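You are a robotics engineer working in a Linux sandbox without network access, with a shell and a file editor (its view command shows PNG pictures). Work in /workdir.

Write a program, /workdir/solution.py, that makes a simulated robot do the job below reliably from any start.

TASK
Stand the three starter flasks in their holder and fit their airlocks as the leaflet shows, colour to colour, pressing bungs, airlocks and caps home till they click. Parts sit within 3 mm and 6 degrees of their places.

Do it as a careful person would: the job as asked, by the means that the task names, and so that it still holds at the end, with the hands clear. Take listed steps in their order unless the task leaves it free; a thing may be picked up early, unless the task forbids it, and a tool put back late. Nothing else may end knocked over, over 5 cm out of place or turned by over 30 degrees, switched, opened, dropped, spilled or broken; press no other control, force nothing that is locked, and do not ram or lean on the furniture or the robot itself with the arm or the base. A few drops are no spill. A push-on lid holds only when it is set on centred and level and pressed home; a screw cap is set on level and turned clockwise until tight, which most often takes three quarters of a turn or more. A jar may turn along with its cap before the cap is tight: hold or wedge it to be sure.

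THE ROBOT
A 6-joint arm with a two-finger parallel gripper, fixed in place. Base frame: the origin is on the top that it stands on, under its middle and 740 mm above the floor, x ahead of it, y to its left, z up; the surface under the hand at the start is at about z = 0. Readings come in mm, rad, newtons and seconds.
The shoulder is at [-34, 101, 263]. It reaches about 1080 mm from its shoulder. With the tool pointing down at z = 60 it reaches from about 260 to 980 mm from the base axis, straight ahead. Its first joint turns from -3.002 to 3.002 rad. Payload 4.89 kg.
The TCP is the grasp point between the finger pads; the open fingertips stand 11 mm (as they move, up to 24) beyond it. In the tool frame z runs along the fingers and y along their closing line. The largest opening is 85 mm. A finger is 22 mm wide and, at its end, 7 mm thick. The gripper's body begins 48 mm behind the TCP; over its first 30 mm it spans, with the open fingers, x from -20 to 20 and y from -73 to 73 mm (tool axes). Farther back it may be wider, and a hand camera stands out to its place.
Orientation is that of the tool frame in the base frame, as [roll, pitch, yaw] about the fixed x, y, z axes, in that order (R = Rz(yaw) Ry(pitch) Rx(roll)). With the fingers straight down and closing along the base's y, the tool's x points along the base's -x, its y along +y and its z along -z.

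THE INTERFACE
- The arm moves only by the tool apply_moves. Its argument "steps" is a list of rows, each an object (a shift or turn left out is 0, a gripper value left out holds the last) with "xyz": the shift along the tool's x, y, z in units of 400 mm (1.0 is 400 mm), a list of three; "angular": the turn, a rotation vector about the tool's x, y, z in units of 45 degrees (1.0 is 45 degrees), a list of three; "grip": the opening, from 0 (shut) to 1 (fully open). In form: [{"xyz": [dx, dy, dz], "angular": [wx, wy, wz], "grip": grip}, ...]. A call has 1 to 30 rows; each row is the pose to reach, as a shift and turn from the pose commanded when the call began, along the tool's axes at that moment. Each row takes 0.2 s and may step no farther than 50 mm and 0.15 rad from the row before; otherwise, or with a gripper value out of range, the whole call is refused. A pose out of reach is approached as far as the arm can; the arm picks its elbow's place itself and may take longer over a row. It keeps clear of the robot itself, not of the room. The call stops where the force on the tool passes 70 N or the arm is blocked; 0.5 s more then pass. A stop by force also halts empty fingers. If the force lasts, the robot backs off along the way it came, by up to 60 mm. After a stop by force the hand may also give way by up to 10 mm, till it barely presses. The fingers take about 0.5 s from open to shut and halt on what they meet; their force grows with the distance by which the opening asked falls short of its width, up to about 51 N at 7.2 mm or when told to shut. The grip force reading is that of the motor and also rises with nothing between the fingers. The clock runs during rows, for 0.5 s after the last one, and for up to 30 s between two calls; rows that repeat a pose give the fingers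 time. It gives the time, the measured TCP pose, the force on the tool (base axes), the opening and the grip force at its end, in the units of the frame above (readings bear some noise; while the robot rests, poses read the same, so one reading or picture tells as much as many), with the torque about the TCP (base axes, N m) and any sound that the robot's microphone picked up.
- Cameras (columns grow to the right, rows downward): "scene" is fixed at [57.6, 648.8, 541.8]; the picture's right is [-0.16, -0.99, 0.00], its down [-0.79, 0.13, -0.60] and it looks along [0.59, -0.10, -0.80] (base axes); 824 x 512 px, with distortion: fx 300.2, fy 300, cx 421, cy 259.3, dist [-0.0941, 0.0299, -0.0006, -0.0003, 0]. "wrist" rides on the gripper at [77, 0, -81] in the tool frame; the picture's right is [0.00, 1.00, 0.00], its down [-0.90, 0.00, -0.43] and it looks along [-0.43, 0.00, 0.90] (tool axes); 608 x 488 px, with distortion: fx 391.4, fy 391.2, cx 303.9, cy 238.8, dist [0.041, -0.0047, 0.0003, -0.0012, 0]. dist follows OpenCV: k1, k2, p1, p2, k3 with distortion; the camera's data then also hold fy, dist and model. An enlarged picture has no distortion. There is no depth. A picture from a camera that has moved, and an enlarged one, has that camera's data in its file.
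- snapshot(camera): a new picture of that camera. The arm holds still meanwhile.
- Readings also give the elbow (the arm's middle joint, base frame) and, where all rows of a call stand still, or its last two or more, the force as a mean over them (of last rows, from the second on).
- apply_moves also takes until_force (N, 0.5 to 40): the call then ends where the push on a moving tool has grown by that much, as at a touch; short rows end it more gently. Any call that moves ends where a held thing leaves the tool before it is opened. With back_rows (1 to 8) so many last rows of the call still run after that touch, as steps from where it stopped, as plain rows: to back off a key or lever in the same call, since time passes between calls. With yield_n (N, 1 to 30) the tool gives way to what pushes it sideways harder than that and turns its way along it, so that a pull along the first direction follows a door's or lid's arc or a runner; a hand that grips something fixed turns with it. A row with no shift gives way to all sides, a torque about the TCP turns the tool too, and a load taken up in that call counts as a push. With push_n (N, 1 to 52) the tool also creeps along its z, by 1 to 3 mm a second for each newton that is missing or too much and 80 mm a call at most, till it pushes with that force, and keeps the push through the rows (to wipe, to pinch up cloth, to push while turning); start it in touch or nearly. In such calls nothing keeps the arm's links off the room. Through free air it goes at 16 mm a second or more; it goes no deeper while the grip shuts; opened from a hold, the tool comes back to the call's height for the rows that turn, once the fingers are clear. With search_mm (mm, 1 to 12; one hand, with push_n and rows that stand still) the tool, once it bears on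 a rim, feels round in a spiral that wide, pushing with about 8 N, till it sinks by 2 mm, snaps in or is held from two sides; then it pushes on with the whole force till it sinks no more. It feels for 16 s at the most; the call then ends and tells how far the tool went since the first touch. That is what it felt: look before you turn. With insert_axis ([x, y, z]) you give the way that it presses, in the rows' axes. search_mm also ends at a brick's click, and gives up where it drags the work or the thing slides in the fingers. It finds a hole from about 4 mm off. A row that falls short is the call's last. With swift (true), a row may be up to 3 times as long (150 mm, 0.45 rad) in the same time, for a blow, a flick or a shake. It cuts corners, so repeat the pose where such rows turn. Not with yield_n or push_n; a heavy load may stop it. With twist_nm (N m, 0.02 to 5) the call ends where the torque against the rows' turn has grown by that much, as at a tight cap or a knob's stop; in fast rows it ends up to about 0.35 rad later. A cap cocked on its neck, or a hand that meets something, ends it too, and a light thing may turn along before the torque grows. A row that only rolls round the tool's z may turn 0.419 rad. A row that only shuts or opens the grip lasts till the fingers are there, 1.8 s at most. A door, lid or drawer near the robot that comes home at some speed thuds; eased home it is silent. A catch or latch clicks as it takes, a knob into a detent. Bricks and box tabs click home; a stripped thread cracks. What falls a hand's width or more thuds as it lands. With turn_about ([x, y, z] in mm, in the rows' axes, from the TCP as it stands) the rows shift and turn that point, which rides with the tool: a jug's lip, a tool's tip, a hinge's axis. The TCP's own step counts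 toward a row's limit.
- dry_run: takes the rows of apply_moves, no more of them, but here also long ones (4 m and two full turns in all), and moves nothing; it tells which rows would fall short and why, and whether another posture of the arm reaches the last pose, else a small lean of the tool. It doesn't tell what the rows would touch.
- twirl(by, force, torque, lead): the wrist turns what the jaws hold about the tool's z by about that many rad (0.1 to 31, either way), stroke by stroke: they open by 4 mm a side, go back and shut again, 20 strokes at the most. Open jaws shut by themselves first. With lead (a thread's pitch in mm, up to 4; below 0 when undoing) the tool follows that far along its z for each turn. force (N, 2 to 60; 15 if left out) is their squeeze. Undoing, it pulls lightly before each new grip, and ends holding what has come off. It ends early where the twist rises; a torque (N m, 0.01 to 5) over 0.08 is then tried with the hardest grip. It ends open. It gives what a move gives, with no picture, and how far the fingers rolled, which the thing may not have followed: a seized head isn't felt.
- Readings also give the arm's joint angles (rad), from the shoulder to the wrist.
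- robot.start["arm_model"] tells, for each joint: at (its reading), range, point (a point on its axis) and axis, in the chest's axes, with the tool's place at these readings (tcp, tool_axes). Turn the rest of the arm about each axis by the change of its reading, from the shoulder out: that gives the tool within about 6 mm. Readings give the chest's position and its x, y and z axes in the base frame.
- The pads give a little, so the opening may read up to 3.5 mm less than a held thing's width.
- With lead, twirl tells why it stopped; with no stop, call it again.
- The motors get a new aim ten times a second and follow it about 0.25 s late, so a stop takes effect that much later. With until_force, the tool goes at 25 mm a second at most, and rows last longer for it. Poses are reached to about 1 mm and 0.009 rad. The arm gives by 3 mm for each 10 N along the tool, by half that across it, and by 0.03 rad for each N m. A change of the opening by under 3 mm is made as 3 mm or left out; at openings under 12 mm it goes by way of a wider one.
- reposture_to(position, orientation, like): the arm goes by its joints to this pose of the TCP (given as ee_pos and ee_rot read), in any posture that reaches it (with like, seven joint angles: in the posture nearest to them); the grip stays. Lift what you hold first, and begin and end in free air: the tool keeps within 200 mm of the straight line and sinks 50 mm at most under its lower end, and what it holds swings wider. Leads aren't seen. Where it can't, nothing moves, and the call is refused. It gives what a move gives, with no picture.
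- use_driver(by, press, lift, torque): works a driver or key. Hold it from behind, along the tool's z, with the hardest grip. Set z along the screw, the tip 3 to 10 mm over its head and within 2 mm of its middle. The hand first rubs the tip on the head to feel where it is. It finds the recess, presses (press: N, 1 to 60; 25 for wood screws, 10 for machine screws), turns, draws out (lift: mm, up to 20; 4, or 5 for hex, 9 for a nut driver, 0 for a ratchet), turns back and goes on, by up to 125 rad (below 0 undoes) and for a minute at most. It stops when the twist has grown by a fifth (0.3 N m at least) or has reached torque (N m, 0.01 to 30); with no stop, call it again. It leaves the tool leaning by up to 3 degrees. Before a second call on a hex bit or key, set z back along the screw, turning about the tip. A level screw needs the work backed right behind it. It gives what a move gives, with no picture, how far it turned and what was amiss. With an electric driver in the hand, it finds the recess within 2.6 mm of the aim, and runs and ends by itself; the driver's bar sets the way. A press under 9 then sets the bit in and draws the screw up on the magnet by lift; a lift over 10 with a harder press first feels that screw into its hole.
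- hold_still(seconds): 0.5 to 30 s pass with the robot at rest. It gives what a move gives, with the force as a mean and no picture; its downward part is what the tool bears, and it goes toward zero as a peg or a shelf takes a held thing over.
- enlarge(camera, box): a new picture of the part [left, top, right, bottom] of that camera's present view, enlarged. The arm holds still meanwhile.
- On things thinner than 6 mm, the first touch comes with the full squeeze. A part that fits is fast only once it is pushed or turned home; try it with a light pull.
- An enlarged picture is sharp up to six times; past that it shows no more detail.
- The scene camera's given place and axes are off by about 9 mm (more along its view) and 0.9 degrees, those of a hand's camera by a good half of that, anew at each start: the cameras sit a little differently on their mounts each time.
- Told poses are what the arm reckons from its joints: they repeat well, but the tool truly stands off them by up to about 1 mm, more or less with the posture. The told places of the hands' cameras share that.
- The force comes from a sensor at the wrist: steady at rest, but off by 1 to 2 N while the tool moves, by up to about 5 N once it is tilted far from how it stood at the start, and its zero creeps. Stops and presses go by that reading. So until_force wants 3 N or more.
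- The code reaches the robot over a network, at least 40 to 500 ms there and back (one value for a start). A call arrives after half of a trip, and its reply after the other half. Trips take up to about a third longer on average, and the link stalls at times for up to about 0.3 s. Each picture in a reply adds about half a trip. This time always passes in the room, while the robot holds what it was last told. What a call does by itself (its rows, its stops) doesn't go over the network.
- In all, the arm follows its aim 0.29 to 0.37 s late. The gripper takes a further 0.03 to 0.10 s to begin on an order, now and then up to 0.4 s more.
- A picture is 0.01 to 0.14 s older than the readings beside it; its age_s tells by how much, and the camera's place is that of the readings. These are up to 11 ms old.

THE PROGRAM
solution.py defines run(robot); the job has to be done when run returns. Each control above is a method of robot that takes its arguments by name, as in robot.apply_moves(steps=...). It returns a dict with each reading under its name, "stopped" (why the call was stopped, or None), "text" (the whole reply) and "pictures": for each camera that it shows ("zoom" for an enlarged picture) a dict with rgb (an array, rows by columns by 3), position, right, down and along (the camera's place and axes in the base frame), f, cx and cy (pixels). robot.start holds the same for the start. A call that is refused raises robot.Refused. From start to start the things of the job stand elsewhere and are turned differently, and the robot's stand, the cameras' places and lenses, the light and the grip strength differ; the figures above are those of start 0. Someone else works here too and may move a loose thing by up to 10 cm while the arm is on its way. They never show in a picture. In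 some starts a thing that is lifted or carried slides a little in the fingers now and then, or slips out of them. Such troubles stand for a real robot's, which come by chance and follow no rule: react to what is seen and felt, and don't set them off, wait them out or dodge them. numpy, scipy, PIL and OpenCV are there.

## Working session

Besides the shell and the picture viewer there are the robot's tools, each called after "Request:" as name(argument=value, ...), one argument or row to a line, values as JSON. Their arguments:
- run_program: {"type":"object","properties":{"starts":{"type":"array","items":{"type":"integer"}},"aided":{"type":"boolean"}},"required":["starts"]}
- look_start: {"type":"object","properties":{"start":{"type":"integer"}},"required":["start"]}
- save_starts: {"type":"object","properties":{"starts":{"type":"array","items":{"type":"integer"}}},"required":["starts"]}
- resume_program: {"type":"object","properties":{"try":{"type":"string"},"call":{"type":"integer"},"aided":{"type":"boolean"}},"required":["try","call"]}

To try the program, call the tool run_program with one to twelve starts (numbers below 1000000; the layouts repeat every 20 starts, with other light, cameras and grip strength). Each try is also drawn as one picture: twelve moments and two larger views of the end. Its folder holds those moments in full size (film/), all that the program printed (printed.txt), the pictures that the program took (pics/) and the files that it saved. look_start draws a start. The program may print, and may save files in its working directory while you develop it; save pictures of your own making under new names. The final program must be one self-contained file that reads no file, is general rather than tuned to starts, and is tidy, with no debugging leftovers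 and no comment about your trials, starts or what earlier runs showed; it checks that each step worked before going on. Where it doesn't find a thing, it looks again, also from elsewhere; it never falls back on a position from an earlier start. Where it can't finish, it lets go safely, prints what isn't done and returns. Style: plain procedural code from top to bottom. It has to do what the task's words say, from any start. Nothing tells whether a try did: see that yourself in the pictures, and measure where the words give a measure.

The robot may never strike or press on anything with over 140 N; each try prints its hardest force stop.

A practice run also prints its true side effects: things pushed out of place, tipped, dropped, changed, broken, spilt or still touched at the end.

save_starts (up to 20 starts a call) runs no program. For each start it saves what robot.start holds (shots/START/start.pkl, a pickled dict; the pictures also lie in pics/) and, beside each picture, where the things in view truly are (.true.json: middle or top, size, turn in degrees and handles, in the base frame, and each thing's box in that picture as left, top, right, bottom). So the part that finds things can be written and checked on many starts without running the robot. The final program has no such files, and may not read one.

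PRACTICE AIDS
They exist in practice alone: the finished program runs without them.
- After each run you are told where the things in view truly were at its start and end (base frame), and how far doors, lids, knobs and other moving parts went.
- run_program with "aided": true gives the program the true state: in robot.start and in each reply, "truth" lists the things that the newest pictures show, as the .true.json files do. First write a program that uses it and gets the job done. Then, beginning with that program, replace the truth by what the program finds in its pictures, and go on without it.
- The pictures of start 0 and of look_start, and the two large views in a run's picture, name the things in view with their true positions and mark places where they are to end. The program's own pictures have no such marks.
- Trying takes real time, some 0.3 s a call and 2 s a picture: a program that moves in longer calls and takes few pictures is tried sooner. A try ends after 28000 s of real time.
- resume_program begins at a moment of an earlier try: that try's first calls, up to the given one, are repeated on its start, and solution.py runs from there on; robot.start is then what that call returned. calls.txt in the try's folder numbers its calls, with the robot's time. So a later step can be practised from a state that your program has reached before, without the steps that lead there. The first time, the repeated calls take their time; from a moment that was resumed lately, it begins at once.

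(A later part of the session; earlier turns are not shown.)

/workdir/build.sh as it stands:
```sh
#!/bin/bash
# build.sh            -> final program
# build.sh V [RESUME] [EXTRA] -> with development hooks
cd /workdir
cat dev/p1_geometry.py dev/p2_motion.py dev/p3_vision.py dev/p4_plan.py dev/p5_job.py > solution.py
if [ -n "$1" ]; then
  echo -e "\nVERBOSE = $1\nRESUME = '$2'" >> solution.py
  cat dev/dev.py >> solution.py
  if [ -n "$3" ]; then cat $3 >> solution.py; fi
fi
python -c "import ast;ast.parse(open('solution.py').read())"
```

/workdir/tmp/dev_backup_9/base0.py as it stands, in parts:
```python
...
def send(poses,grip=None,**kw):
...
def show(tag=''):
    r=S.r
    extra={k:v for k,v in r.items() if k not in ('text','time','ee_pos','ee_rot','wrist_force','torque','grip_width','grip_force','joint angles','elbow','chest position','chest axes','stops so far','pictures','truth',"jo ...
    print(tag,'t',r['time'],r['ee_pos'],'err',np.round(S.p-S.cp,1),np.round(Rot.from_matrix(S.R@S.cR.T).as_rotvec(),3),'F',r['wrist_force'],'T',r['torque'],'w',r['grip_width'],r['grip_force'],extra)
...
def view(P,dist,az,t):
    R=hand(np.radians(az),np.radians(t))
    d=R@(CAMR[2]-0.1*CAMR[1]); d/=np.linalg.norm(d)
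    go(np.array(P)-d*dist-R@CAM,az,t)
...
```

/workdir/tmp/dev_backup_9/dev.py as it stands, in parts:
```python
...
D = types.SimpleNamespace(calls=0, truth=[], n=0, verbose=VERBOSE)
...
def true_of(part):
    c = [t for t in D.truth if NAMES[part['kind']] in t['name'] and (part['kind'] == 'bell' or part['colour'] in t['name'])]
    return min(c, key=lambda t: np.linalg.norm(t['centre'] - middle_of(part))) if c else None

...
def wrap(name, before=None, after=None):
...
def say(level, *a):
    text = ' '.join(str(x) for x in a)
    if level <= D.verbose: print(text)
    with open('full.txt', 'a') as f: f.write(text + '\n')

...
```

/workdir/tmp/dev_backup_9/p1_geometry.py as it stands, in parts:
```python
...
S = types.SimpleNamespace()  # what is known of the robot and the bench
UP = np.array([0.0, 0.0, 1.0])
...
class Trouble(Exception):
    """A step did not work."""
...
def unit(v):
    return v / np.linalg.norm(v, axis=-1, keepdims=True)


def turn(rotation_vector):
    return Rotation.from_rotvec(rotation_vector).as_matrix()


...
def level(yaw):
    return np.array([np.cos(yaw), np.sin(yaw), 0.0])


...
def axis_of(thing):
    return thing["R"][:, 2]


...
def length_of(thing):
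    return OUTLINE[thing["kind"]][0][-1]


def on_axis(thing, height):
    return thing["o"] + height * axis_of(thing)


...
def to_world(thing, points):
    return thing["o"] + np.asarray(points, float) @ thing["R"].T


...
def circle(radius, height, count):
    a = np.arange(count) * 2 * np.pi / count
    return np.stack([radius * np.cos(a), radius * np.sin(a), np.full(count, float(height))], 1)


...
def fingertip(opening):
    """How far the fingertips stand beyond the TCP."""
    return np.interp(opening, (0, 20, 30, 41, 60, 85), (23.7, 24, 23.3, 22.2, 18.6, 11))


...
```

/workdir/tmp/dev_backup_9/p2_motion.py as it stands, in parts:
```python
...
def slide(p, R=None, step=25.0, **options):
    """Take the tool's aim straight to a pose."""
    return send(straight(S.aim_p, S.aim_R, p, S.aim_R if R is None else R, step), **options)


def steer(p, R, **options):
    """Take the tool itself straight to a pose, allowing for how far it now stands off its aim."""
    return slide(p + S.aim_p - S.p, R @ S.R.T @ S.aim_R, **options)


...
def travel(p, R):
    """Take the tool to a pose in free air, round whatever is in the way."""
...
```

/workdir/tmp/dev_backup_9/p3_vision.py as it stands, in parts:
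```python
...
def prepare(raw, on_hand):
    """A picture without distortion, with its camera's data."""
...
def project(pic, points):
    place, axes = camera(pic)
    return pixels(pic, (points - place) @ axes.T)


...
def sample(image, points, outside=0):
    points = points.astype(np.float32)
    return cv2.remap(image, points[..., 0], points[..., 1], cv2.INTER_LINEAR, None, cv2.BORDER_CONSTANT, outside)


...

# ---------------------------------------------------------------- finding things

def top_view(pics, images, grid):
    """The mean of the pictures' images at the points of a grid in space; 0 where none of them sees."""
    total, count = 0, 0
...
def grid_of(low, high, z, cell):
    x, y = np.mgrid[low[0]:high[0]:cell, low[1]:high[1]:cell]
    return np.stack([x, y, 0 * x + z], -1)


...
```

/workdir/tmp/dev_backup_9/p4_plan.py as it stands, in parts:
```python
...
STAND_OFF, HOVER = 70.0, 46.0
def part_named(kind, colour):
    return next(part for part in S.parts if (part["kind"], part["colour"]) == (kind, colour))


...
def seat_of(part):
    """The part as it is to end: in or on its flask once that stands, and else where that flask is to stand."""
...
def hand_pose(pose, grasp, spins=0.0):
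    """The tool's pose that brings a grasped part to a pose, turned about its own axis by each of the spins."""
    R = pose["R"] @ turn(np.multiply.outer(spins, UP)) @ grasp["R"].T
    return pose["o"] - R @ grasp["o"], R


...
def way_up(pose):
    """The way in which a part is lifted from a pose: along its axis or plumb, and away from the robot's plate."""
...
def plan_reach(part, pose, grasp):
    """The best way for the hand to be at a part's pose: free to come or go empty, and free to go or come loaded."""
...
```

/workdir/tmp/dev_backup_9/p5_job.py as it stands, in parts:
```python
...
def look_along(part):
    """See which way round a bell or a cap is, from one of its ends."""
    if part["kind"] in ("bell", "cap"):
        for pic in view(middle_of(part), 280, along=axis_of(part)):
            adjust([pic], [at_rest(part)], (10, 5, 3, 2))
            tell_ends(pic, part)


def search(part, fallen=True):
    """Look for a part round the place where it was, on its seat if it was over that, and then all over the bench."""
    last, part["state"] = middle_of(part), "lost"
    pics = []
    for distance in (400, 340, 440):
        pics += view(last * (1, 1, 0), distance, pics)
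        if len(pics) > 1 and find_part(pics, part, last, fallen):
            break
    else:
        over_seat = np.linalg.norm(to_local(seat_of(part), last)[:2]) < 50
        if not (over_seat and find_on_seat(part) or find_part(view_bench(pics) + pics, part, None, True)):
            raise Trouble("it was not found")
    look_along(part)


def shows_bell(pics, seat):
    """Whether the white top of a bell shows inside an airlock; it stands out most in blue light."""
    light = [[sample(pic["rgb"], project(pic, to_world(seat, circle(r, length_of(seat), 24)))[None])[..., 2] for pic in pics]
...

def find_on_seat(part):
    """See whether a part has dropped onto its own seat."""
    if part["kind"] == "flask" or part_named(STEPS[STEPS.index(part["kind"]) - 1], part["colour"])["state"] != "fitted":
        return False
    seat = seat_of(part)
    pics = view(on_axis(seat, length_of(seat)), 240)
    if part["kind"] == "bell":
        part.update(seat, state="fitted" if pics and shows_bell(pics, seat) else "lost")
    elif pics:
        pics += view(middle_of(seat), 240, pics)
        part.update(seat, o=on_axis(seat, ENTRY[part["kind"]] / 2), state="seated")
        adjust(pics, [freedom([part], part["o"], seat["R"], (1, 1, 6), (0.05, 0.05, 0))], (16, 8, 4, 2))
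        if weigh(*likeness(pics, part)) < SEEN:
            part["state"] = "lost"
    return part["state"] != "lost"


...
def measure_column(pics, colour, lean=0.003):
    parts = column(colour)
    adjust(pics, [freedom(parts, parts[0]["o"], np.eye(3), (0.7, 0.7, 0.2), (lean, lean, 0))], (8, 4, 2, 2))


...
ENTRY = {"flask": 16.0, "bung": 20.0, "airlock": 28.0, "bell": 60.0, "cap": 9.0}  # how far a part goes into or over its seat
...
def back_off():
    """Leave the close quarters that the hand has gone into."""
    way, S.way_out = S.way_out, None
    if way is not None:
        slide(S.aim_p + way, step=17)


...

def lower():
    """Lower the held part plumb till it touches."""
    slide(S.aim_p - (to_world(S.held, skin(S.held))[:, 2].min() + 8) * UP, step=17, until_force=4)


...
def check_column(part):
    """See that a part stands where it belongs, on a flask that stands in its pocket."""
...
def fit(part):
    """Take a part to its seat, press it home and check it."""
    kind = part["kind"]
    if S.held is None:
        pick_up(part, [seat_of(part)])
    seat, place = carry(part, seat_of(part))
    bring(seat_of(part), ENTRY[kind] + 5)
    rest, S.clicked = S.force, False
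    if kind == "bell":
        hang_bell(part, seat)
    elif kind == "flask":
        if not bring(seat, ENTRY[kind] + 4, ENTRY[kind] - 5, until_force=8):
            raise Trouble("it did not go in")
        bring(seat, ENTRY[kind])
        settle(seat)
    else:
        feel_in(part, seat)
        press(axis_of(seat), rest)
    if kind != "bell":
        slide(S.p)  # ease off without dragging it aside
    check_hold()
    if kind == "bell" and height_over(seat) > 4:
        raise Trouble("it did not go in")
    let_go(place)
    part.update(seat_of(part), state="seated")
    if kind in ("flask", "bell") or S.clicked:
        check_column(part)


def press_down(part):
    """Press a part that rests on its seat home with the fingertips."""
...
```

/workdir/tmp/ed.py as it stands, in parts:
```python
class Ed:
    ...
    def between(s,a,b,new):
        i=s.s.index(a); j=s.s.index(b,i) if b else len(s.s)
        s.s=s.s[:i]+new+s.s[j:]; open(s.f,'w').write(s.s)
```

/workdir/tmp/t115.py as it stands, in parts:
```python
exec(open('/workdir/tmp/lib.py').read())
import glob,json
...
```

```bash
cd /workdir; python - <<'E'
import sys; sys.path.insert(0,'/workdir/tmp'); from ed import Ed
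e=Ed('p3_vision')
e.rep('''

# ---------------------------------------------------------------- finding things
''','''

def find_circles(pic, pose, circles, contrast):
    """How well and how far off a pose's axis these circles fit best: (radius, height, 1 for an edge or -1 for none)."""
    shifts = grid_of((-5.4, -5.4), (5.5, 5.5), 0, 0.2).reshape(-1, 1, 3)
    rgb, fits = cv2.GaussianBlur(pic["rgb"], (0, 0), 1.2), 0
    for radius, height, sign in circles:
        inside, outside = (sample(rgb, project(pic, to_world(pose, shifts + circle(radius + step, height, 72))))
                           for step in (-0.35, 0.35))
        fits = fits + sign * np.tanh(np.linalg.norm(inside - outside, axis=-1) / contrast).mean(1)
    return fits.max(), pose["R"] @ shifts[fits.argmax(), 0]


# ---------------------------------------------------------------- finding things
''')
e=Ed('p5_job')
e.rep('''def find_on_seat(part):
''','''def bell_offset(part):
    """How far a bell stands off the middle of its airlock, in an enlarged view down that; None if it doesn't show."""
    for pic in view(on_axis(seat_of(part), length_of(part)), 200, along=axis_of(seat_of(part))):
        measure_column([pic], part["colour"])
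        seat = seat_of(part)
        box = np.tile(project(pic, on_axis(seat, 50)), 2) + (-65, -52, 65, 52)
        box = np.clip(box, 0, np.tile(pic["outside"].shape[::-1], 2)).astype(int).tolist()
        zoom = prepare(S.robot.enlarge(camera="wrist", box=box)["pictures"]["zoom"], True)
        fit, top = find_circles(zoom, seat, ((9, 42, 1), (11, 40, 1), (8, 42, -1), (10, 41, -1)), 8)
        if fit > 0.95:
            return top - find_circles(zoom, seat, ((17.05, ENTRY["bell"], 1),), 25)[1]
    return None


def find_on_seat(part):
''')
e.rep('''            raise Trouble("it was not found")
    look_along(part)
''','''            raise Trouble("it was not found")
    if part["state"] == "fitted":
        centre_bell(part)
    else:
        look_along(part)
''')
e.rep('''def lower():
''','''def walk_bell(part, offset, shift):
    """Shift a bell in its airlock as one walks a barrel: one fingertip tips it onto its edge and turns it about that."""
    seat = seat_of(part)
    axis, aside = axis_of(seat), unit(np.cross(axis_of(seat), shift))
    touch = dict(part, o=np.array([0, 20, fingertip(30) + length_of(part)]), R=turn([0, np.pi, 0]), width=30)
    way = plan_reach(part, seat, touch)
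    if way is None:
        raise Trouble("there is no room to centre it")
    p, R = hand_pose(dict(seat, o=seat["o"] - aside - shift / 2), touch, way["spin"])
    S.opening = touch["width"]
    travel(p + HOVER * axis, R)
    steer(p + 22 * axis, R)
    rest, S.way_out = S.force, HOVER * axis
    if steer(p + 1.5 * axis, R, until_force=3):
        for _ in range(6):
            if (S.force - rest) @ axis < 2:
                slide(S.aim_p - 0.7 * axis)
        edge, p, R = seat["o"] + offset + 11 * aside, S.aim_p + 2 * aside, S.aim_R
        twists = turn(np.outer((0, 0, 0.25, 0.5, 0.75, 1, 1), np.linalg.norm(shift) / 11 * axis))
        send([(p - aside, R)] + [(edge + twist @ (p - edge), twist @ R) for twist in twists])
        slide(S.aim_p - 2 * aside + 1.5 * axis, step=0.7)
    back_off()


def centre_bell(part):
    """A bell lies loose in its airlock: bring it to the middle if it has landed well off that."""
    for _ in range(6):
        offset = bell_offset(part)
        if offset is None or np.linalg.norm(offset) < 2.2:
            return
        walk_bell(part, offset, -2.4 * unit(offset))
    raise Trouble("it may stand off the middle of its airlock")


def lower():
''')
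e.rep('''    if kind in ("flask", "bell") or S.clicked:
        check_column(part)
''','''    if kind in ("flask", "bell") or S.clicked:
        check_column(part)
    if kind == "bell":
        centre_bell(part)
''')
E
cat >> dev/dev.py <<'E'

def on_offset(out, part):
    t, a = true_of(part), true_of(part_named('airlock', part['colour']))
    true = t and a and np.array(t['centre']) - a['centre'] - 8 * axis_of(seat_of(part))
    if getattr(D, 'walk', None) is not None and out is not None:
        off, shift, R = D.walk
        F = np.array([unit(shift), unit(np.cross(axis_of(seat_of(part)), shift))]).T
        say(1, '  WALK', part['colour'], 'from', off @ F, 'moved', (out - off) @ F, 'finger y at', round(np.degrees(np.arctan2(*(R[:, 1] @ F)))), 'F', D.force)
    D.walk = None
    say(1, '  OFFSET', part['colour'], D.calls, out, None if out is None else round(np.linalg.norm(out), 1), 'true', true)
wrap('bell_offset', after=on_offset)
wrap('walk_bell', after=lambda out, part, offset, shift: setattr(D, 'walk', (offset, shift, S.R)))
wrap('slide', before=lambda *a, **k: k.get('step') == 0.7 and setattr(D, 'force', S.force))
D.force = None
E
cat > tmp/x_walk.py <<'E'

_given_up = given_up
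def given_up(part):
    return part['colour'] != 'yellow' or part['kind'] == 'cap' or _given_up(part)

def finish():
    part = part_named('bell', 'yellow')
    rng = np.random.default_rng(D.calls)
    out = []
    for trial in range(6):
        way = seat_of(part)['R'] @ level(rng.uniform(0, 7))
        for _ in range(4):
            off = bell_offset(part)
            if off is None or np.linalg.norm(off) > 3: break
            walk_bell(part, off, 2.4 * way)
        n = D.calls
        try: centre_bell(part)
        except Trouble as t: say(0, t); back_off()
        fl = true_of(part_named('flask', 'yellow')); a = true_of(part_named('airlock', 'yellow'))
        out.append((None if off is None else round(float(np.linalg.norm(off)), 1), D.calls - n, a and a['centre'][:2]))
    say(0, out)
    S.parts = []
_print = print
def print(*a):
    if not str(a[0]).startswith('Not done'): _print(*a)
E
./build.sh 0 "" tmp/x_walk.py
```

```text
(no output)
```

Request:
run_program(
  starts=[1085,1086,1089,1092],
  aided=true,
)

```text
start 1085: the program ran to its end; ended at 800 s after 596 calls; force stops 0; side effects: none; picture: runs/100_start1085/film.png
truly, at the start (base frame, mm): red taped flask middle [295.0, 402.0, 70.0], turned -56.0 degrees; white airlock bell middle [-9.0, 566.0, 21.0], turned -46.0 degrees; yellow taped flask middle [117.0, 262.0, 70.0], turned -157.0 degrees; white airlock bell middle [63.0, 748.0, 21.0], turned 70.0 degrees; blue taped flask middle [-9.0, 421.0, 70.0], turned 117.0 degrees; white airlock bell middle [300.0, 834.0, 21.0], turned -63.0 degrees; red bung middle [27.0, 681.0, 16.0], turned -51.0 degrees; red banded airlock middle [-196.0, 830.0, 17.0], turned 83.0 degrees; red dust cap middle [80.0, 860.0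, 6.0], turned 173.0 degrees; yellow bung middle [184.0, 769.0, 16.0], turned 158.0 degrees; yellow banded airlock middle [-88.0, 781.0, 17.0], turned -169.0 degrees; yellow dust cap middle [-50.0, 683.0, 6.0], turned 126.0 degrees; blue bung middle [221.0, 917.0, 16.0], turned 133.0 degrees; blue banded airlock middle [121.0, 881.0, 17.0], turned -139.0 degrees; blue dust cap middle [274.0, 711.0, 6.0], turned 80.0 degrees
truly, at the end (base frame, mm): red taped flask middle [295.0, 402.0, 70.0], turned -56.0 degrees; white airlock bell middle [-9.0, 566.0, 21.0], turned -46.0 degrees; yellow taped flask middle [140.0, 544.0, 78.0], turned 104.0 degrees; white airlock bell middle [63.0, 748.0, 21.0], turned 70.0 degrees; blue taped flask middle [-9.0, 421.0, 70.0], turned 117.0 degrees; white airlock bell middle [134.0, 554.0, 187.0], turned 52.0 degrees; red bung middle [27.0, 681.0, 16.0], turned -51.0 degrees; red banded airlock middle [-196.0, 830.0, 17.0], turned 83.0 degrees; red dust cap middle [80.0, 860.0, 6.0], turned 173.0 degrees; yellow bung middle [138.0, 549.0, 144.0], turned 155.0 degrees; yellow banded airlock middle [137.0, 551.0, 179.0], turned 10.0 degrees; yellow dust cap middle [-50.0, 683.0, 6.0], turned 126.0 degrees; blue bung middle [221.0, 917.0, 16.0], turned 133.0 degrees; blue banded airlock middle [121.0, 881.0, 17.0], turned -139.0 degrees; blue dust cap middle [274.0, 711.0, 6.0], turned 80.0 degrees; airlock leaflet middle [-197.0, 521.0, 133.0], turned 90.0 degrees
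it may stand off the middle of its airlock
it may stand off the middle of its airlock
it may stand off the middle of its airlock
it may stand off the middle of its airlock
it may stand off the middle of its airlock
[(0.3, 3, [134.0, 549.0]), (3.2, 77, [137.0, 551.0]), (3.4, 77, [137.0, 552.0]), (3.4, 78, [137.0, 551.0]), (3.6, 80, [137.0, 551.0]), (3.0, 78, [137.0, 552.0])]

start 1086: the program ran to its end; ended at 936 s after 725 calls; force stops 0; side effects: none; picture: runs/100_start1086/film.png
truly, at the start (base frame, mm): red taped flask middle [333.0, 206.0, 70.0], turned 11.0 degrees; white airlock bell middle [-22.0, 423.0, 21.0], turned -48.0 degrees; yellow taped flask middle [24.0, 334.0, 70.0], turned 62.0 degrees; white airlock bell middle [192.0, 873.0, 21.0], turned 149.0 degrees; blue taped flask middle [287.0, 358.0, 70.0], turned -100.0 degrees; white airlock bell middle [35.0, 720.0, 21.0], turned 130.0 degrees; red bung middle [204.0, 798.0, 16.0], turned -149.0 degrees; red banded airlock middle [125.0, 655.0, 26.0], turned -53.0 degrees; red dust cap middle [293.0, 503.0, 6.0], turned -152.0 degrees; yellow bung middle [327.0, 653.0, 16.0], turned 158.0 degrees; yellow banded airlock middle [30.0, 650.0, 17.0], turned 78.0 degrees; yellow dust cap middle [7.0, 558.0, 6.0], turned 113.0 degrees; blue bung middle [90.0, 796.0, 16.0], turned 156.0 degrees; blue banded airlock middle [-49.0, 657.0, 17.0], turned -154.0 degrees; blue dust cap middle [-98.0, 870.0, 6.0], turned 167.0 degrees; airlock leaflet middle [-193.0, 525.0, 133.0], turned 90.0 degrees
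truly, at the end (base frame, mm): red taped flask middle [333.0, 206.0, 70.0], turned 11.0 degrees; white airlock bell middle [-22.0, 423.0, 21.0], turned -48.0 degrees; yellow taped flask middle [141.0, 543.0, 78.0], turned 14.0 degrees; white airlock bell middle [192.0, 873.0, 21.0], turned 149.0 degrees; blue taped flask middle [287.0, 358.0, 70.0], turned -100.0 degrees; white airlock bell middle [136.0, 549.0, 187.0], turned -35.0 degrees; red bung middle [204.0, 798.0, 16.0], turned -149.0 degrees; red banded airlock middle [373.0, 567.0, 17.0], turned 146.0 degrees; red dust cap middle [293.0, 503.0, 6.0], turned -152.0 degrees; yellow bung middle [137.0, 547.0, 144.0], turned 178.0 degrees; yellow banded airlock middle [135.0, 549.0, 179.0], turned 8.0 degrees; yellow dust cap middle [7.0, 558.0, 6.0], turned 113.0 degrees; blue bung middle [90.0, 796.0, 16.0], turned 156.0 degrees; blue banded airlock middle [-49.0, 657.0, 17.0], turned -154.0 degrees; blue dust cap middle [-98.0, 870.0, 6.0], turned 167.0 degrees; airlock leaflet middle [-193.0, 525.0, 133.0], turned 90.0 degrees
it may stand off the middle of its airlock
it may stand off the middle of its airlock
it may stand off the middle of its airlock
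[(3.4, 16, [139.0, 551.0]), (1.6, 3, [136.0, 549.0]), (1.8, 88, [135.0, 549.0]), (3.3, 90, [135.0, 549.0]), (3.7, 90, [135.0, 549.0]), (2.8, 78, [135.0, 549.0])]

start 1089: the program ran to its end; ended at 776 s after 500 calls; force stops 0; side effects: none; picture: runs/100_start1089/film.png
truly, at the start (base frame, mm): red taped flask middle [904.0, -85.0, 70.0], turned -175.0 degrees; white airlock bell middle [525.0, -476.0, 21.0], turned -167.0 degrees; yellow taped flask middle [1037.0, -117.0, 70.0], turned 100.0 degrees; white airlock bell middle [748.0, -169.0, 21.0], turned -38.0 degrees; blue taped flask middle [1069.0, -354.0, 70.0], turned -149.0 degrees; white airlock bell middle [501.0, -253.0, 21.0], turned -67.0 degrees; red bung middle [653.0, -303.0, 16.0], turned 33.0 degrees; red banded airlock middle [484.0, -562.0, 17.0], turned -3.0 degrees; red dust cap middle [665.0, -598.0, 6.0], turned -126.0 degrees; yellow bung middle [699.0, -95.0, 16.0], turned 103.0 degrees; yellow banded airlock middle [717.0, -383.0, 17.0], turned -153.0 degrees; yellow dust cap middle [847.0, -357.0, 6.0], turned 3.0 degrees; blue bung middle [552.0, -53.0, 16.0], turned -100.0 degrees; blue banded airlock middle [924.0, -418.0, 17.0], turned 167.0 degrees; blue dust cap middle [555.0, -344.0, 6.0], turned 172.0 degrees
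truly, at the end (base frame, mm): red taped flask middle [904.0, -85.0, 70.0], turned -175.0 degrees; white airlock bell middle [525.0, -476.0, 21.0], turned -167.0 degrees; yellow taped flask middle [857.0, -259.0, 78.0], turned 14.0 degrees; white airlock bell middle [748.0, -169.0, 21.0], turned -38.0 degrees; blue taped flask middle [1069.0, -354.0, 70.0], turned -149.0 degrees; white airlock bell middle [853.0, -266.0, 187.0], turned 165.0 degrees; red bung middle [653.0, -303.0, 16.0], turned 33.0 degrees; red banded airlock middle [484.0, -562.0, 17.0], turned -3.0 degrees; red dust cap middle [665.0, -598.0, 6.0], turned -126.0 degrees; yellow bung middle [853.0, -263.0, 144.0], turned 95.0 degrees; yellow banded airlock middle [851.0, -265.0, 179.0], turned 114.0 degrees; yellow dust cap middle [847.0, -357.0, 6.0], turned 3.0 degrees; blue bung middle [552.0, -53.0, 16.0], turned -100.0 degrees; blue banded airlock middle [924.0, -418.0, 17.0], turned 167.0 degrees; blue dust cap middle [555.0, -344.0, 6.0], turned 172.0 degrees; airlock leaflet middle [973.0, -557.0, 133.0], turned 180.0 degrees
[(3.0, 26, [851.0, -265.0]), (3.8, 27, [850.0, -263.0]), (3.8, 18, [850.0, -263.0]), (2.9, 18, [851.0, -265.0]), (3.4, 33, [851.0, -265.0]), (3.5, 33, [851.0, -265.0])]

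start 1092: the program ran to its end; ended at 656 s after 509 calls; force stops 0; side effects: none; picture: runs/100_start1092/film.png
truly, at the start (base frame, mm): red taped flask middle [379.0, -129.0, 70.0], turned -18.0 degrees; white airlock bell middle [247.0, -755.0, 21.0], turned 67.0 degrees; yellow taped flask middle [389.0, -364.0, 70.0], turned -9.0 degrees; white airlock bell middle [555.0, -692.0, 21.0], turned 112.0 degrees; blue taped flask middle [109.0, -275.0, 70.0], turned 76.0 degrees; white airlock bell middle [360.0, -470.0, 21.0], turned 0.0 degrees; red bung middle [501.0, -645.0, 16.0], turned 103.0 degrees; red banded airlock middle [215.0, -705.0, 17.0], turned -89.0 degrees; red dust cap middle [374.0, -264.0, 6.0], turned -159.0 degrees; yellow bung middle [218.0, -599.0, 16.0], turned -172.0 degrees; yellow banded airlock middle [414.0, -496.0, 17.0], turned -34.0 degrees; yellow dust cap middle [298.0, -605.0, 6.0], turned -103.0 degrees; blue bung middle [93.0, -720.0, 16.0], turned 92.0 degrees; blue banded airlock middle [327.0, -710.0, 17.0], turned -108.0 degrees; blue dust cap middle [113.0, -420.0, 6.0], turned 2.0 degrees; airlock leaflet middle [592.0, -291.0, 133.0], turned -88.0 degrees
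truly, at the end (base frame, mm): red taped flask middle [379.0, -129.0, 70.0], turned -18.0 degrees; white airlock bell middle [247.0, -755.0, 21.0], turned 67.0 degrees; yellow taped flask middle [258.0, -344.0, 78.0], turned -31.0 degrees; white airlock bell middle [261.0, -350.0, 187.0], turned -38.0 degrees; blue taped flask middle [109.0, -275.0, 70.0], turned 76.0 degrees; white airlock bell middle [360.0, -470.0, 21.0], turned 0.0 degrees; red bung middle [501.0, -645.0, 16.0], turned 103.0 degrees; red banded airlock middle [215.0, -705.0, 17.0], turned -89.0 degrees; red dust cap middle [374.0, -264.0, 6.0], turned -159.0 degrees; yellow bung middle [260.0, -349.0, 144.0], turned -157.0 degrees; yellow banded airlock middle [262.0, -351.0, 179.0], turned -113.0 degrees; yellow dust cap middle [298.0, -605.0, 6.0], turned -103.0 degrees; blue bung middle [93.0, -720.0, 16.0], turned 92.0 degrees; blue banded airlock middle [327.0, -710.0, 17.0], turned -108.0 degrees; blue dust cap middle [113.0, -420.0, 6.0], turned 2.0 degrees; airlock stand middle [422.0, -645.0, 18.0], turned -90.0 degrees
bell: it may stand off the middle of its airlock
[(3.4, 16, [261.0, -351.0]), (3.4, 17, [262.0, -351.0]), (3.8, 18, [263.0, -351.0]), (3.5, 18, [262.0, -351.0]), (1.7, 18, [263.0, -350.0]), (3.0, 18, [262.0, -351.0])]
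```

```bash
cd /workdir; for r in 1085 1086 1089 1092; do echo $r; grep WALK runs/100_start$r/full.txt | cut -c15-110 | head -22; done
```

```text
1085
from [-0.6 -0.5] moved [-0.1  0.2] finger y at 97 F [ 0.5 -0.4  3.4]
from [-0.7 -0.3] moved [-0.2 -1. ] finger y at 127 F [ 0.9 -0.2  4.1]
from [-0.9 -1.3] moved [1.2 1.2] finger y at 127 F [ 0.3 -0.6  3.5]
from [ 0.3 -0.1] moved [0.6 0.5] finger y at 127 F [ 0.7 -0.5  3.2]
from [-0.7 -0.5] moved [-1.4 -0.5] finger y at -63 F [-1.  -0.1  2.5]
from [-2.  -0.9] moved [-0.7 -0. ] finger y at -63 F [-1.2 -0.2  2.9]
from [-2.8 -1. ] moved [-0.3  0. ] finger y at -63 F [-1.7  0.3  6. ]
from [-2.5 -0. ] moved [0.5 1. ] finger y at -46 F [-1.   0.2  3.1]
from [-2.3 -0. ] moved [-0.6 -0.3] finger y at -72 F [-1.7  0.2  5.1]
from [-2.8  0. ] moved [-0.4 -0.1] finger y at -67 F [-1.5  0.4  4. ]
from [-3.3 -0. ] moved [-0.3  0. ] finger y at -65 F [-0.9  0.3  3.5]
from [-3.6 -0. ] moved [-0.1  0.7] finger y at -66 F [-2.   0.2  5.7]
from [-3.7  0. ] moved [0.3 0. ] finger y at -77 F [-1.9  0.4  5.3]
from [-3.5 -0. ] moved [0.3 0.3] finger y at -75 F [-1.8 -0.2  5.4]
from [-3.3 -0. ] moved [-0.  -0.7] finger y at -80 F [-1.5  0.2  5. ]
from [-3.4 -0. ] moved [-0.2 -0.1] finger y at -68 F [-1.5 -0.1  3.6]
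from [-3.6  0. ] moved [0.3 0.2] finger y at -66 F [-2.  -0.1  3.9]
from [-3.3 -0. ] moved [-0.1 -0.1] finger y at -71 F [-2.3 -0.2  4.9]
from [-3.4  0. ] moved [0.  0.3] finger y at -68 F [-2.2 -0.3  3.8]
from [-3.3 -0. ] moved [ 0. -0.] finger y at -70 F [-1.8 -0.5  4.1]
from [-3.3 -0. ] moved [0.2 0.4] finger y at -70 F [-2.8  0.1  5.2]
from [-3.1  0. ] moved [-0.9  0.5] finger y at -78 F [-1.4 -0.1  2.7]
1086
from [ 1.7 -0.5] moved [ 1.4 -1. ] finger y at -104 F [ 0.7 -0.7  2.4]
from [-3.6 -0. ] moved [ 2.4 -0.1] finger y at 47 F [-1.3  0.8  3.5]
from [-0.1 -1.2] moved [-0.3 -0.4] finger y at -32 F [ 0.7 -1.   5.6]
from [-0.4 -1.5] moved [-0.1 -0.3] finger y at -31 F [ 0.7 -0.8  5.2]
from [-0.4 -1.8] moved [0.4 0.2] finger y at -32 F [ 0.5 -0.6  4.3]
from [-0.1 -1.6] moved [1.1 1.4] finger y at -32 F [ 0.6 -0.3  2.6]
from [-1.2  0.1] moved [ 0.5 -0.4] finger y at 147 F [-1.4  0.6  2.6]
from [-0.7 -0.4] moved [0.9 0.5] finger y at 147 F [-1.3  0.4  2.6]
from [0.2 0.1] moved [1.4 0.7] finger y at 147 F [-1.5  0.8  2.7]
from [1.6 0.8] moved [1.2 1.1] finger y at 147 F [-0.6 -0.1  2.9]
from [-3.4  0. ] moved [1.3 1.1] finger y at 2 F [-0.6  0.9  4. ]
from [-2.3 -0. ] moved [-0.6 -0. ] finger y at -25 F [ 0.8 -0.3  3.7]
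from [-3.  0.] moved [1.2 1.5] finger y at -25 F [0.5 0.1 3. ]
from [-2.3  0. ] moved [ 0.2 -1.5] finger y at -64 F [1.  0.1 4.7]
from [-2.6 -0. ] moved [0.3 0.3] finger y at -28 F [1. 0. 3.]
from [-2.3 -0. ] moved [0.1 0.3] finger y at -36 F [ 1.1 -0.1  3.2]
from [0.1 2.3] moved [2.2 0.1] finger y at 50 F [-1.   1.5  3.3]
from [-3.3  0. ] moved [ 0.9 -1.5] finger y at -81 F [1.1 0.2 4.6]
from [-2.8  0. ] moved [ 0.4 -1.8] finger y at -50 F [0.9 0.2 2.6]
from [-3. -0.] moved [1.5 2. ] finger y at -12 F [-0.5  1.5  2.6]
from [-2.5  0. ] moved [ 0.8 -1.5] finger y at -66 F [ 0.7 -0.3  3.3]
from [-2.3  0. ] moved [-0.1 -0.3] finger y at -25 F [ 0.3 -0.4  2.8]
1089
from [1.6 0. ] moved [ 0.4 -1.1] finger y at 131 F [-1.3 -0.6  2.9]
from [ 2. -1.] moved [-0.1 -0.2] finger y at 131 F [-1.4  0.2  1.9]
from [ 1.9 -1.2] moved [ 0.6 -0.5] finger y at 130 F [-1.  -2.1  3.2]
from [-3.  0.] moved [ 1.3 -1.7] finger y at -84 F [0.  0.8 1.7]
from [-2.4  0. ] moved [1.4 0.2] finger y at -39 F [-0.1  0.8  1.8]
from [-0.7 -0.9] moved [2.2 0. ] finger y at -110 F [0.1 1.8 3.8]
from [ 1.5 -0.9] moved [2.4 0.6] finger y at -110 F [0.5 0.7 1.2]
from [-3.7  0. ] moved [ 0.4 -0.9] finger y at 70 F [-1.3 -0.8  3.1]
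from [-3.4  0. ] moved [ 2.2 -1.6] finger y at 86 F [-1.2 -1.   2.2]
from [-0.4  2.1] moved [ 2.2 -0.2] finger y at -147 F [-0.1  0.7  0.9]
from [1.8 1.9] moved [1.3 0.2] finger y at -146 F [-0.9  0.   3.1]
from [-3.3  0. ] moved [ 1.3 -0.5] finger y at 67 F [-1.5 -1.8  3.6]
from [-1.7 -1.2] moved [ 1.  -0.7] finger y at 45 F [-1.5 -1.2  2.1]
from [-0.6 -1.9] moved [1.8 0.5] finger y at 45 F [-1.7 -0.9  3.7]
from [ 1.2 -1.4] moved [1.5 0.5] finger y at 45 F [-2.2 -0.6  1.7]
from [ 2.7 -0.9] moved [1.  0.2] finger y at 46 F [-2.4 -0.8  1.9]
from [-3.8  0. ] moved [ 2.1 -0.4] finger y at -146 F [-0.6  1.1  1.6]
from [-0.5 -1.5] moved [2.1 0.7] finger y at 153 F [0.2 0.4 1.7]
from [ 1.6 -0.7] moved [0.4 0. ] finger y at 153 F [-1.7 -1.   2. ]
from [ 2.  -0.7] moved [1.4 0.3] finger y at 153 F [-1.  -0.6  2.2]
from [-3.6 -0. ] moved [ 1.1 -0.2] finger y at -31 F [-0.6  1.3  1.9]
from [-2.5 -0. ] moved [0.6 1. ] finger y at -26 F [-0.2  1.7  2.7]
1092
from [-3.8 -0. ] moved [ 1. -1.] finger y at -126 F [0.8 0.6 3.8]
from [-3. -0.] moved [ 0.1 -0.8] finger y at -107 F [1.9 0.9 3.9]
from [-3.  0.] moved [0.4 0.2] finger y at -91 F [1.2 0.9 3.2]
from [-2.6  0. ] moved [-0.1  0.6] finger y at -96 F [1.2 1.3 4.4]
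from [-2.8  0. ] moved [ 0.5 -0.2] finger y at -108 F [0.9 1.2 2.7]
from [-2.3  0. ] moved [ 0.1 -0.4] finger y at -103 F [1.2 1.  3.4]
from [0.6 2.1] moved [ 0.7 -0.7] finger y at 12 F [0.  0.4 3.2]
from [1.2 1.4] moved [ 1.6 -1.5] finger y at 12 F [-0.5  1.2  4.1]
from [ 2.8 -0.1] moved [ 0.5 -0.7] finger y at 12 F [-0.4  1.   3. ]
from [-3.2  0. ] moved [ 2.2 -0.7] finger y at 179 F [1.5 0.1 4.2]
from [0.7 0.8] moved [ 1.  -0.2] finger y at -24 F [0.4 2.  3.6]
from [1.7 0.6] moved [ 1.7 -0.3] finger y at -24 F [-0.2  1.5  5.8]
from [-3.5  0. ] moved [ 2.  -0.5] finger y at 166 F [2.1 0.2 3.9]
from [ 1.6 -0.3] moved [ 0.4 -0.1] finger y at 13 F [ 0.6 -0.3  0.5]
from [ 2.  -0.3] moved [ 1.7 -0.5] finger y at 13 F [ 1.3 -0.3  2.1]
from [-3.6 -0. ] moved [ 2.1 -0.9] finger y at 179 F [ 1.1 -0.6  4. ]
from [-1.1 -1.3] moved [ 2.1 -0.3] finger y at 168 F [ 1.2 -0.4  3.8]
from [ 1.  -1.6] moved [ 2.1 -0.1] finger y at 168 F [ 1.  -0.4  3.3]
from [-4.  0.] moved [2.1 0.4] finger y at -42 F [0.2 0.5 3.2]
from [0.3 2. ] moved [ 0.4 -1. ] finger y at 48 F [0.6 0.2 3.3]
from [0.7 1. ] moved [ 0.7 -1. ] finger y at 48 F [0.3 1.1 2.6]
from [ 1.4 -0. ] moved [ 0.1 -0.7] finger y at 48 F [0.2 1.  2.6]
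```

```bash
cd /workdir; python - <<'E'
import sys; sys.path.insert(0,'/workdir/tmp'); from ed import Ed
e=Ed('p4_plan')
e.rep('def plan_reach(part, pose, grasp):','def plan_reach(part, pose, grasp, spins=np.arange(48) * np.pi / 24):')
e.rep('''    out, width, spins = way_up(pose), grasp["width"], np.arange(48) * np.pi / 24
''','''    out, width = way_up(pose), grasp["width"]
''')
e=Ed('p5_job')
e.between('def walk_bell(','def centre_bell(','''def walk_bell(part, offset, shift):
    """Shift a bell in its airlock as one walks a barrel: the edge of one fingertip tips it and turns it about its rim."""
    seat = seat_of(part)
    axis, lean = axis_of(seat), turn([0, np.pi, 0]) @ turn([0.07, 0, 0])
    seat.update(o=seat["o"] - shift / 2, R=np.array([unit(shift), np.cross(axis, unit(shift)), axis]).T)
    touch = dict(part, o=(0, 15, fingertip(30)) + lean @ (0, 5, -length_of(part)), R=lean, width=30)
    way = plan_reach(part, seat, touch, np.array([0, np.pi])) or plan_reach(part, seat, touch)
    if way is None:
        raise Trouble("there is no room to centre it")
    p, R = hand_pose(seat, touch, way["spin"])
    S.opening = touch["width"]
    travel(p + HOVER * axis, R)
    steer(p + 22 * axis, R)
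    rest, S.way_out = S.force, HOVER * axis
    if steer(p + 1.5 * axis, R, until_force=3):
        for _ in range(6):
            if (S.force - rest) @ axis < 2:
                slide(S.aim_p - 0.7 * axis)
        ahead = np.cross(R[:, 1], axis)
        aside = np.cross(ahead, axis)
        rim, p, R = seat_of(part)["o"] + offset + 11 * aside, S.aim_p + 1.8 * aside, S.aim_R
        twists = turn(np.outer((0, 0, 0.25, 0.5, 0.75, 1, 1), -shift @ ahead / 11 * axis))
        send([(p - aside, R)] + [(rim + twist @ (p - rim), twist @ R) for twist in twists])
        slide(S.aim_p - 1.8 * aside + 1.5 * axis, step=0.7)
    back_off()


''')
E
python - <<'E'
exec(open('/workdir/tmp/lib.py').read())
axis=UP; lean=turn([0,np.pi,0])@turn([0.07,0,0])
touch=dict(o=(0,15,fingertip(30))+lean@(0,5,-42),R=lean)
for spin in (0,np.pi):
    p,R=hand_pose(dict(o=np.zeros(3),R=np.eye(3)),touch,spin)
    print([p+R@q for q in ((0,15,fingertip(30)),(0,22,fingertip(30)),(0,15,fingertip(30)-18),(0,29,fingertip(30)-18),(0,-15,fingertip(30)))])
    ahead=np.cross(R[:,1],axis); aside=np.cross(ahead,axis); shift=np.array([2.4,0,0]); rim=11*aside
    print(ahead,aside, rim+turn(-shift@ahead/11*axis)@(-rim))
E
```

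```text
[array([-0., -5., 42.]), array([-0.  ,  1.98, 41.51]), array([ 0.  , -3.74, 59.96]), array([ 0.  , 10.22, 58.98]), array([ -0.  , -34.93,  44.1 ])]
[ 1. -0.  0.] [-0. -1.  0.] [ 2.37 -0.26  0.  ]
[array([ 0.,  5., 42.]), array([-0.  , -1.98, 41.51]), array([-0.  ,  3.74, 59.96]), array([ -0.  , -10.22,  58.98]), array([ 0.  , 34.93, 44.1 ])]
[-1.  0.  0.] [ 0.  1. -0.] [2.37 0.26 0.  ]
```

```bash
cd /workdir; sed -i 's/turn(\[0, np.pi, 0\]) @ turn(\[0.07, 0, 0\])/turn([0, np.pi, 0]) @ turn([-0.07, 0, 0])/' dev/p5_job.py; grep -n "0.07" dev/p5_job.py; sed -i 's/range(6):\n        way/range(4)/; s/for trial in range(6)/for trial in range(5)/' tmp/x_walk.py; ./build.sh 0 "" tmp/x_walk.py
```

```text
359:    axis, lean = axis_of(seat), turn([0, np.pi, 0]) @ turn([-0.07, 0, 0])
```

Request:
run_program(
  starts=[1085,1086,1092],
  aided=true,
)

```text
start 1085: the program ran to its end; ended at 475 s after 326 calls; force stops 0; side effects: none; picture: runs/101_start1085/film.png
truly, at the start (base frame, mm): red taped flask middle [295.0, 402.0, 70.0], turned -56.0 degrees; white airlock bell middle [-9.0, 566.0, 21.0], turned -46.0 degrees; yellow taped flask middle [117.0, 262.0, 70.0], turned -157.0 degrees; white airlock bell middle [63.0, 748.0, 21.0], turned 70.0 degrees; blue taped flask middle [-9.0, 421.0, 70.0], turned 117.0 degrees; white airlock bell middle [300.0, 834.0, 21.0], turned -63.0 degrees; red bung middle [27.0, 681.0, 16.0], turned -51.0 degrees; red banded airlock middle [-196.0, 830.0, 17.0], turned 83.0 degrees; red dust cap middle [80.0, 860.0, 6.0], turned 173.0 degrees; yellow bung middle [184.0, 769.0, 16.0], turned 158.0 degrees; yellow banded airlock middle [-88.0, 781.0, 17.0], turned -169.0 degrees; yellow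 dust cap middle [-50.0, 683.0, 6.0], turned 126.0 degrees; blue bung middle [221.0, 917.0, 16.0], turned 133.0 degrees; blue banded airlock middle [121.0, 881.0, 17.0], turned -139.0 degrees; blue dust cap middle [274.0, 711.0, 6.0], turned 80.0 degrees
truly, at the end (base frame, mm): red taped flask middle [295.0, 402.0, 70.0], turned -56.0 degrees; white airlock bell middle [-9.0, 566.0, 21.0], turned -46.0 degrees; yellow taped flask middle [140.0, 544.0, 78.0], turned 104.0 degrees; white airlock bell middle [63.0, 748.0, 21.0], turned 70.0 degrees; blue taped flask middle [-9.0, 421.0, 70.0], turned 117.0 degrees; white airlock bell middle [135.0, 552.0, 187.0], turned -84.0 degrees; red bung middle [27.0, 681.0, 16.0], turned -51.0 degrees; red banded airlock middle [-196.0, 830.0, 17.0], turned 83.0 degrees; red dust cap middle [80.0, 860.0, 6.0], turned 173.0 degrees; yellow bung middle [138.0, 549.0, 144.0], turned 156.0 degrees; yellow banded airlock middle [137.0, 551.0, 179.0], turned 11.0 degrees; yellow dust cap middle [-50.0, 683.0, 6.0], turned 126.0 degrees; blue bung middle [221.0, 917.0, 16.0], turned 133.0 degrees; blue banded airlock middle [121.0, 881.0, 17.0], turned -139.0 degrees; blue dust cap middle [274.0, 711.0, 6.0], turned 80.0 degrees; airlock leaflet middle [-197.0, 521.0, 133.0], turned 90.0 degrees
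[(3.4, 16, [137.0, 551.0]), (3.8, 28, [135.0, 550.0]), (3.4, 16, [135.0, 550.0]), (1.3, 3, [136.0, 550.0]), (0.7, 3, [137.0, 551.0])]

start 1086: the program ran to its end; ended at 627 s after 438 calls; force stops 0; side effects: none; picture: runs/101_start1086/film.png
truly, at the start (base frame, mm): red taped flask middle [333.0, 206.0, 70.0], turned 11.0 degrees; white airlock bell middle [-22.0, 423.0, 21.0], turned -48.0 degrees; yellow taped flask middle [24.0, 334.0, 70.0], turned 62.0 degrees; white airlock bell middle [192.0, 873.0, 21.0], turned 149.0 degrees; blue taped flask middle [287.0, 358.0, 70.0], turned -100.0 degrees; white airlock bell middle [35.0, 720.0, 21.0], turned 130.0 degrees; red bung middle [204.0, 798.0, 16.0], turned -149.0 degrees; red banded airlock middle [125.0, 655.0, 26.0], turned -53.0 degrees; red dust cap middle [293.0, 503.0, 6.0], turned -152.0 degrees; yellow bung middle [327.0, 653.0, 16.0], turned 158.0 degrees; yellow banded airlock middle [30.0, 650.0, 17.0], turned 78.0 degrees; yellow dust cap middle [7.0, 558.0, 6.0], turned 113.0 degrees; blue bung middle [90.0, 796.0, 16.0], turned 156.0 degrees; blue banded airlock middle [-49.0, 657.0, 17.0], turned -154.0 degrees; blue dust cap middle [-98.0, 870.0, 6.0], turned 167.0 degrees; airlock leaflet middle [-193.0, 525.0, 133.0], turned 90.0 degrees
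truly, at the end (base frame, mm): red taped flask middle [333.0, 206.0, 70.0], turned 11.0 degrees; white airlock bell middle [-22.0, 423.0, 21.0], turned -48.0 degrees; yellow taped flask middle [142.0, 544.0, 78.0], turned -9.0 degrees; white airlock bell middle [192.0, 873.0, 21.0], turned 149.0 degrees; blue taped flask middle [287.0, 358.0, 70.0], turned -100.0 degrees; white airlock bell middle [139.0, 555.0, 187.0], turned 71.0 degrees; red bung middle [204.0, 798.0, 16.0], turned -149.0 degrees; red banded airlock middle [378.0, 564.0, 17.0], turned 146.0 degrees; red dust cap middle [293.0, 503.0, 6.0], turned -152.0 degrees; yellow bung middle [140.0, 549.0, 144.0], turned 172.0 degrees; yellow banded airlock middle [138.0, 551.0, 179.0], turned 9.0 degrees; yellow dust cap middle [7.0, 558.0, 6.0], turned 113.0 degrees; blue bung middle [90.0, 796.0, 16.0], turned 156.0 degrees; blue banded airlock middle [-49.0, 657.0, 17.0], turned -154.0 degrees; blue dust cap middle [-98.0, 870.0, 6.0], turned 167.0 degrees; airlock leaflet middle [-193.0, 525.0, 133.0], turned 90.0 degrees
it may stand off the middle of its airlock
[(3.5, 18, [139.0, 551.0]), (3.6, 18, [139.0, 551.0]), (3.1, 18, [139.0, 551.0]), (3.1, 18, [138.0, 551.0]), (3.4, 90, [138.0, 551.0])]

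start 1092: the program ran to its end; ended at 633 s after 477 calls; force stops 0; side effects: none; picture: runs/101_start1092/film.png
truly, at the start (base frame, mm): red taped flask middle [379.0, -129.0, 70.0], turned -18.0 degrees; white airlock bell middle [247.0, -755.0, 21.0], turned 67.0 degrees; yellow taped flask middle [389.0, -364.0, 70.0], turned -9.0 degrees; white airlock bell middle [555.0, -692.0, 21.0], turned 112.0 degrees; blue taped flask middle [109.0, -275.0, 70.0], turned 76.0 degrees; white airlock bell middle [360.0, -470.0, 21.0], turned 0.0 degrees; red bung middle [501.0, -645.0, 16.0], turned 103.0 degrees; red banded airlock middle [215.0, -705.0, 17.0], turned -89.0 degrees; red dust cap middle [374.0, -264.0, 6.0], turned -159.0 degrees; yellow bung middle [218.0, -599.0, 16.0], turned -172.0 degrees; yellow banded airlock middle [414.0, -496.0, 17.0], turned -34.0 degrees; yellow dust cap middle [298.0, -605.0, 6.0], turned -103.0 degrees; blue bung middle [93.0, -720.0, 16.0], turned 92.0 degrees; blue banded airlock middle [327.0, -710.0, 17.0], turned -108.0 degrees; blue dust cap middle [113.0, -420.0, 6.0], turned 2.0 degrees; airlock leaflet middle [592.0, -291.0, 133.0], turned -88.0 degrees
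truly, at the end (base frame, mm): red taped flask middle [379.0, -129.0, 70.0], turned -18.0 degrees; white airlock bell middle [247.0, -755.0, 21.0], turned 67.0 degrees; yellow taped flask middle [259.0, -343.0, 78.0], turned -31.0 degrees; white airlock bell middle [266.0, -350.0, 187.0], turned 123.0 degrees; blue taped flask middle [109.0, -275.0, 70.0], turned 76.0 degrees; white airlock bell middle [360.0, -470.0, 21.0], turned 0.0 degrees; red bung middle [501.0, -645.0, 16.0], turned 103.0 degrees; red banded airlock middle [215.0, -705.0, 17.0], turned -89.0 degrees; red dust cap middle [374.0, -264.0, 6.0], turned -159.0 degrees; yellow bung middle [263.0, -347.0, 144.0], turned -157.0 degrees; yellow banded airlock middle [265.0, -349.0, 179.0], turned -116.0 degrees; yellow dust cap middle [298.0, -605.0, 6.0], turned -103.0 degrees; blue bung middle [93.0, -720.0, 16.0], turned 92.0 degrees; blue banded airlock middle [327.0, -710.0, 17.0], turned -108.0 degrees; blue dust cap middle [113.0, -420.0, 6.0], turned 2.0 degrees; airlock leaflet middle [592.0, -291.0, 133.0], turned -88.0 degrees
[(3.4, 17, [263.0, -350.0]), (1.9, 3, [264.0, -349.0]), (3.4, 18, [264.0, -349.0]), (3.6, 78, [265.0, -349.0]), (3.2, 18, [265.0, -349.0])]
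```

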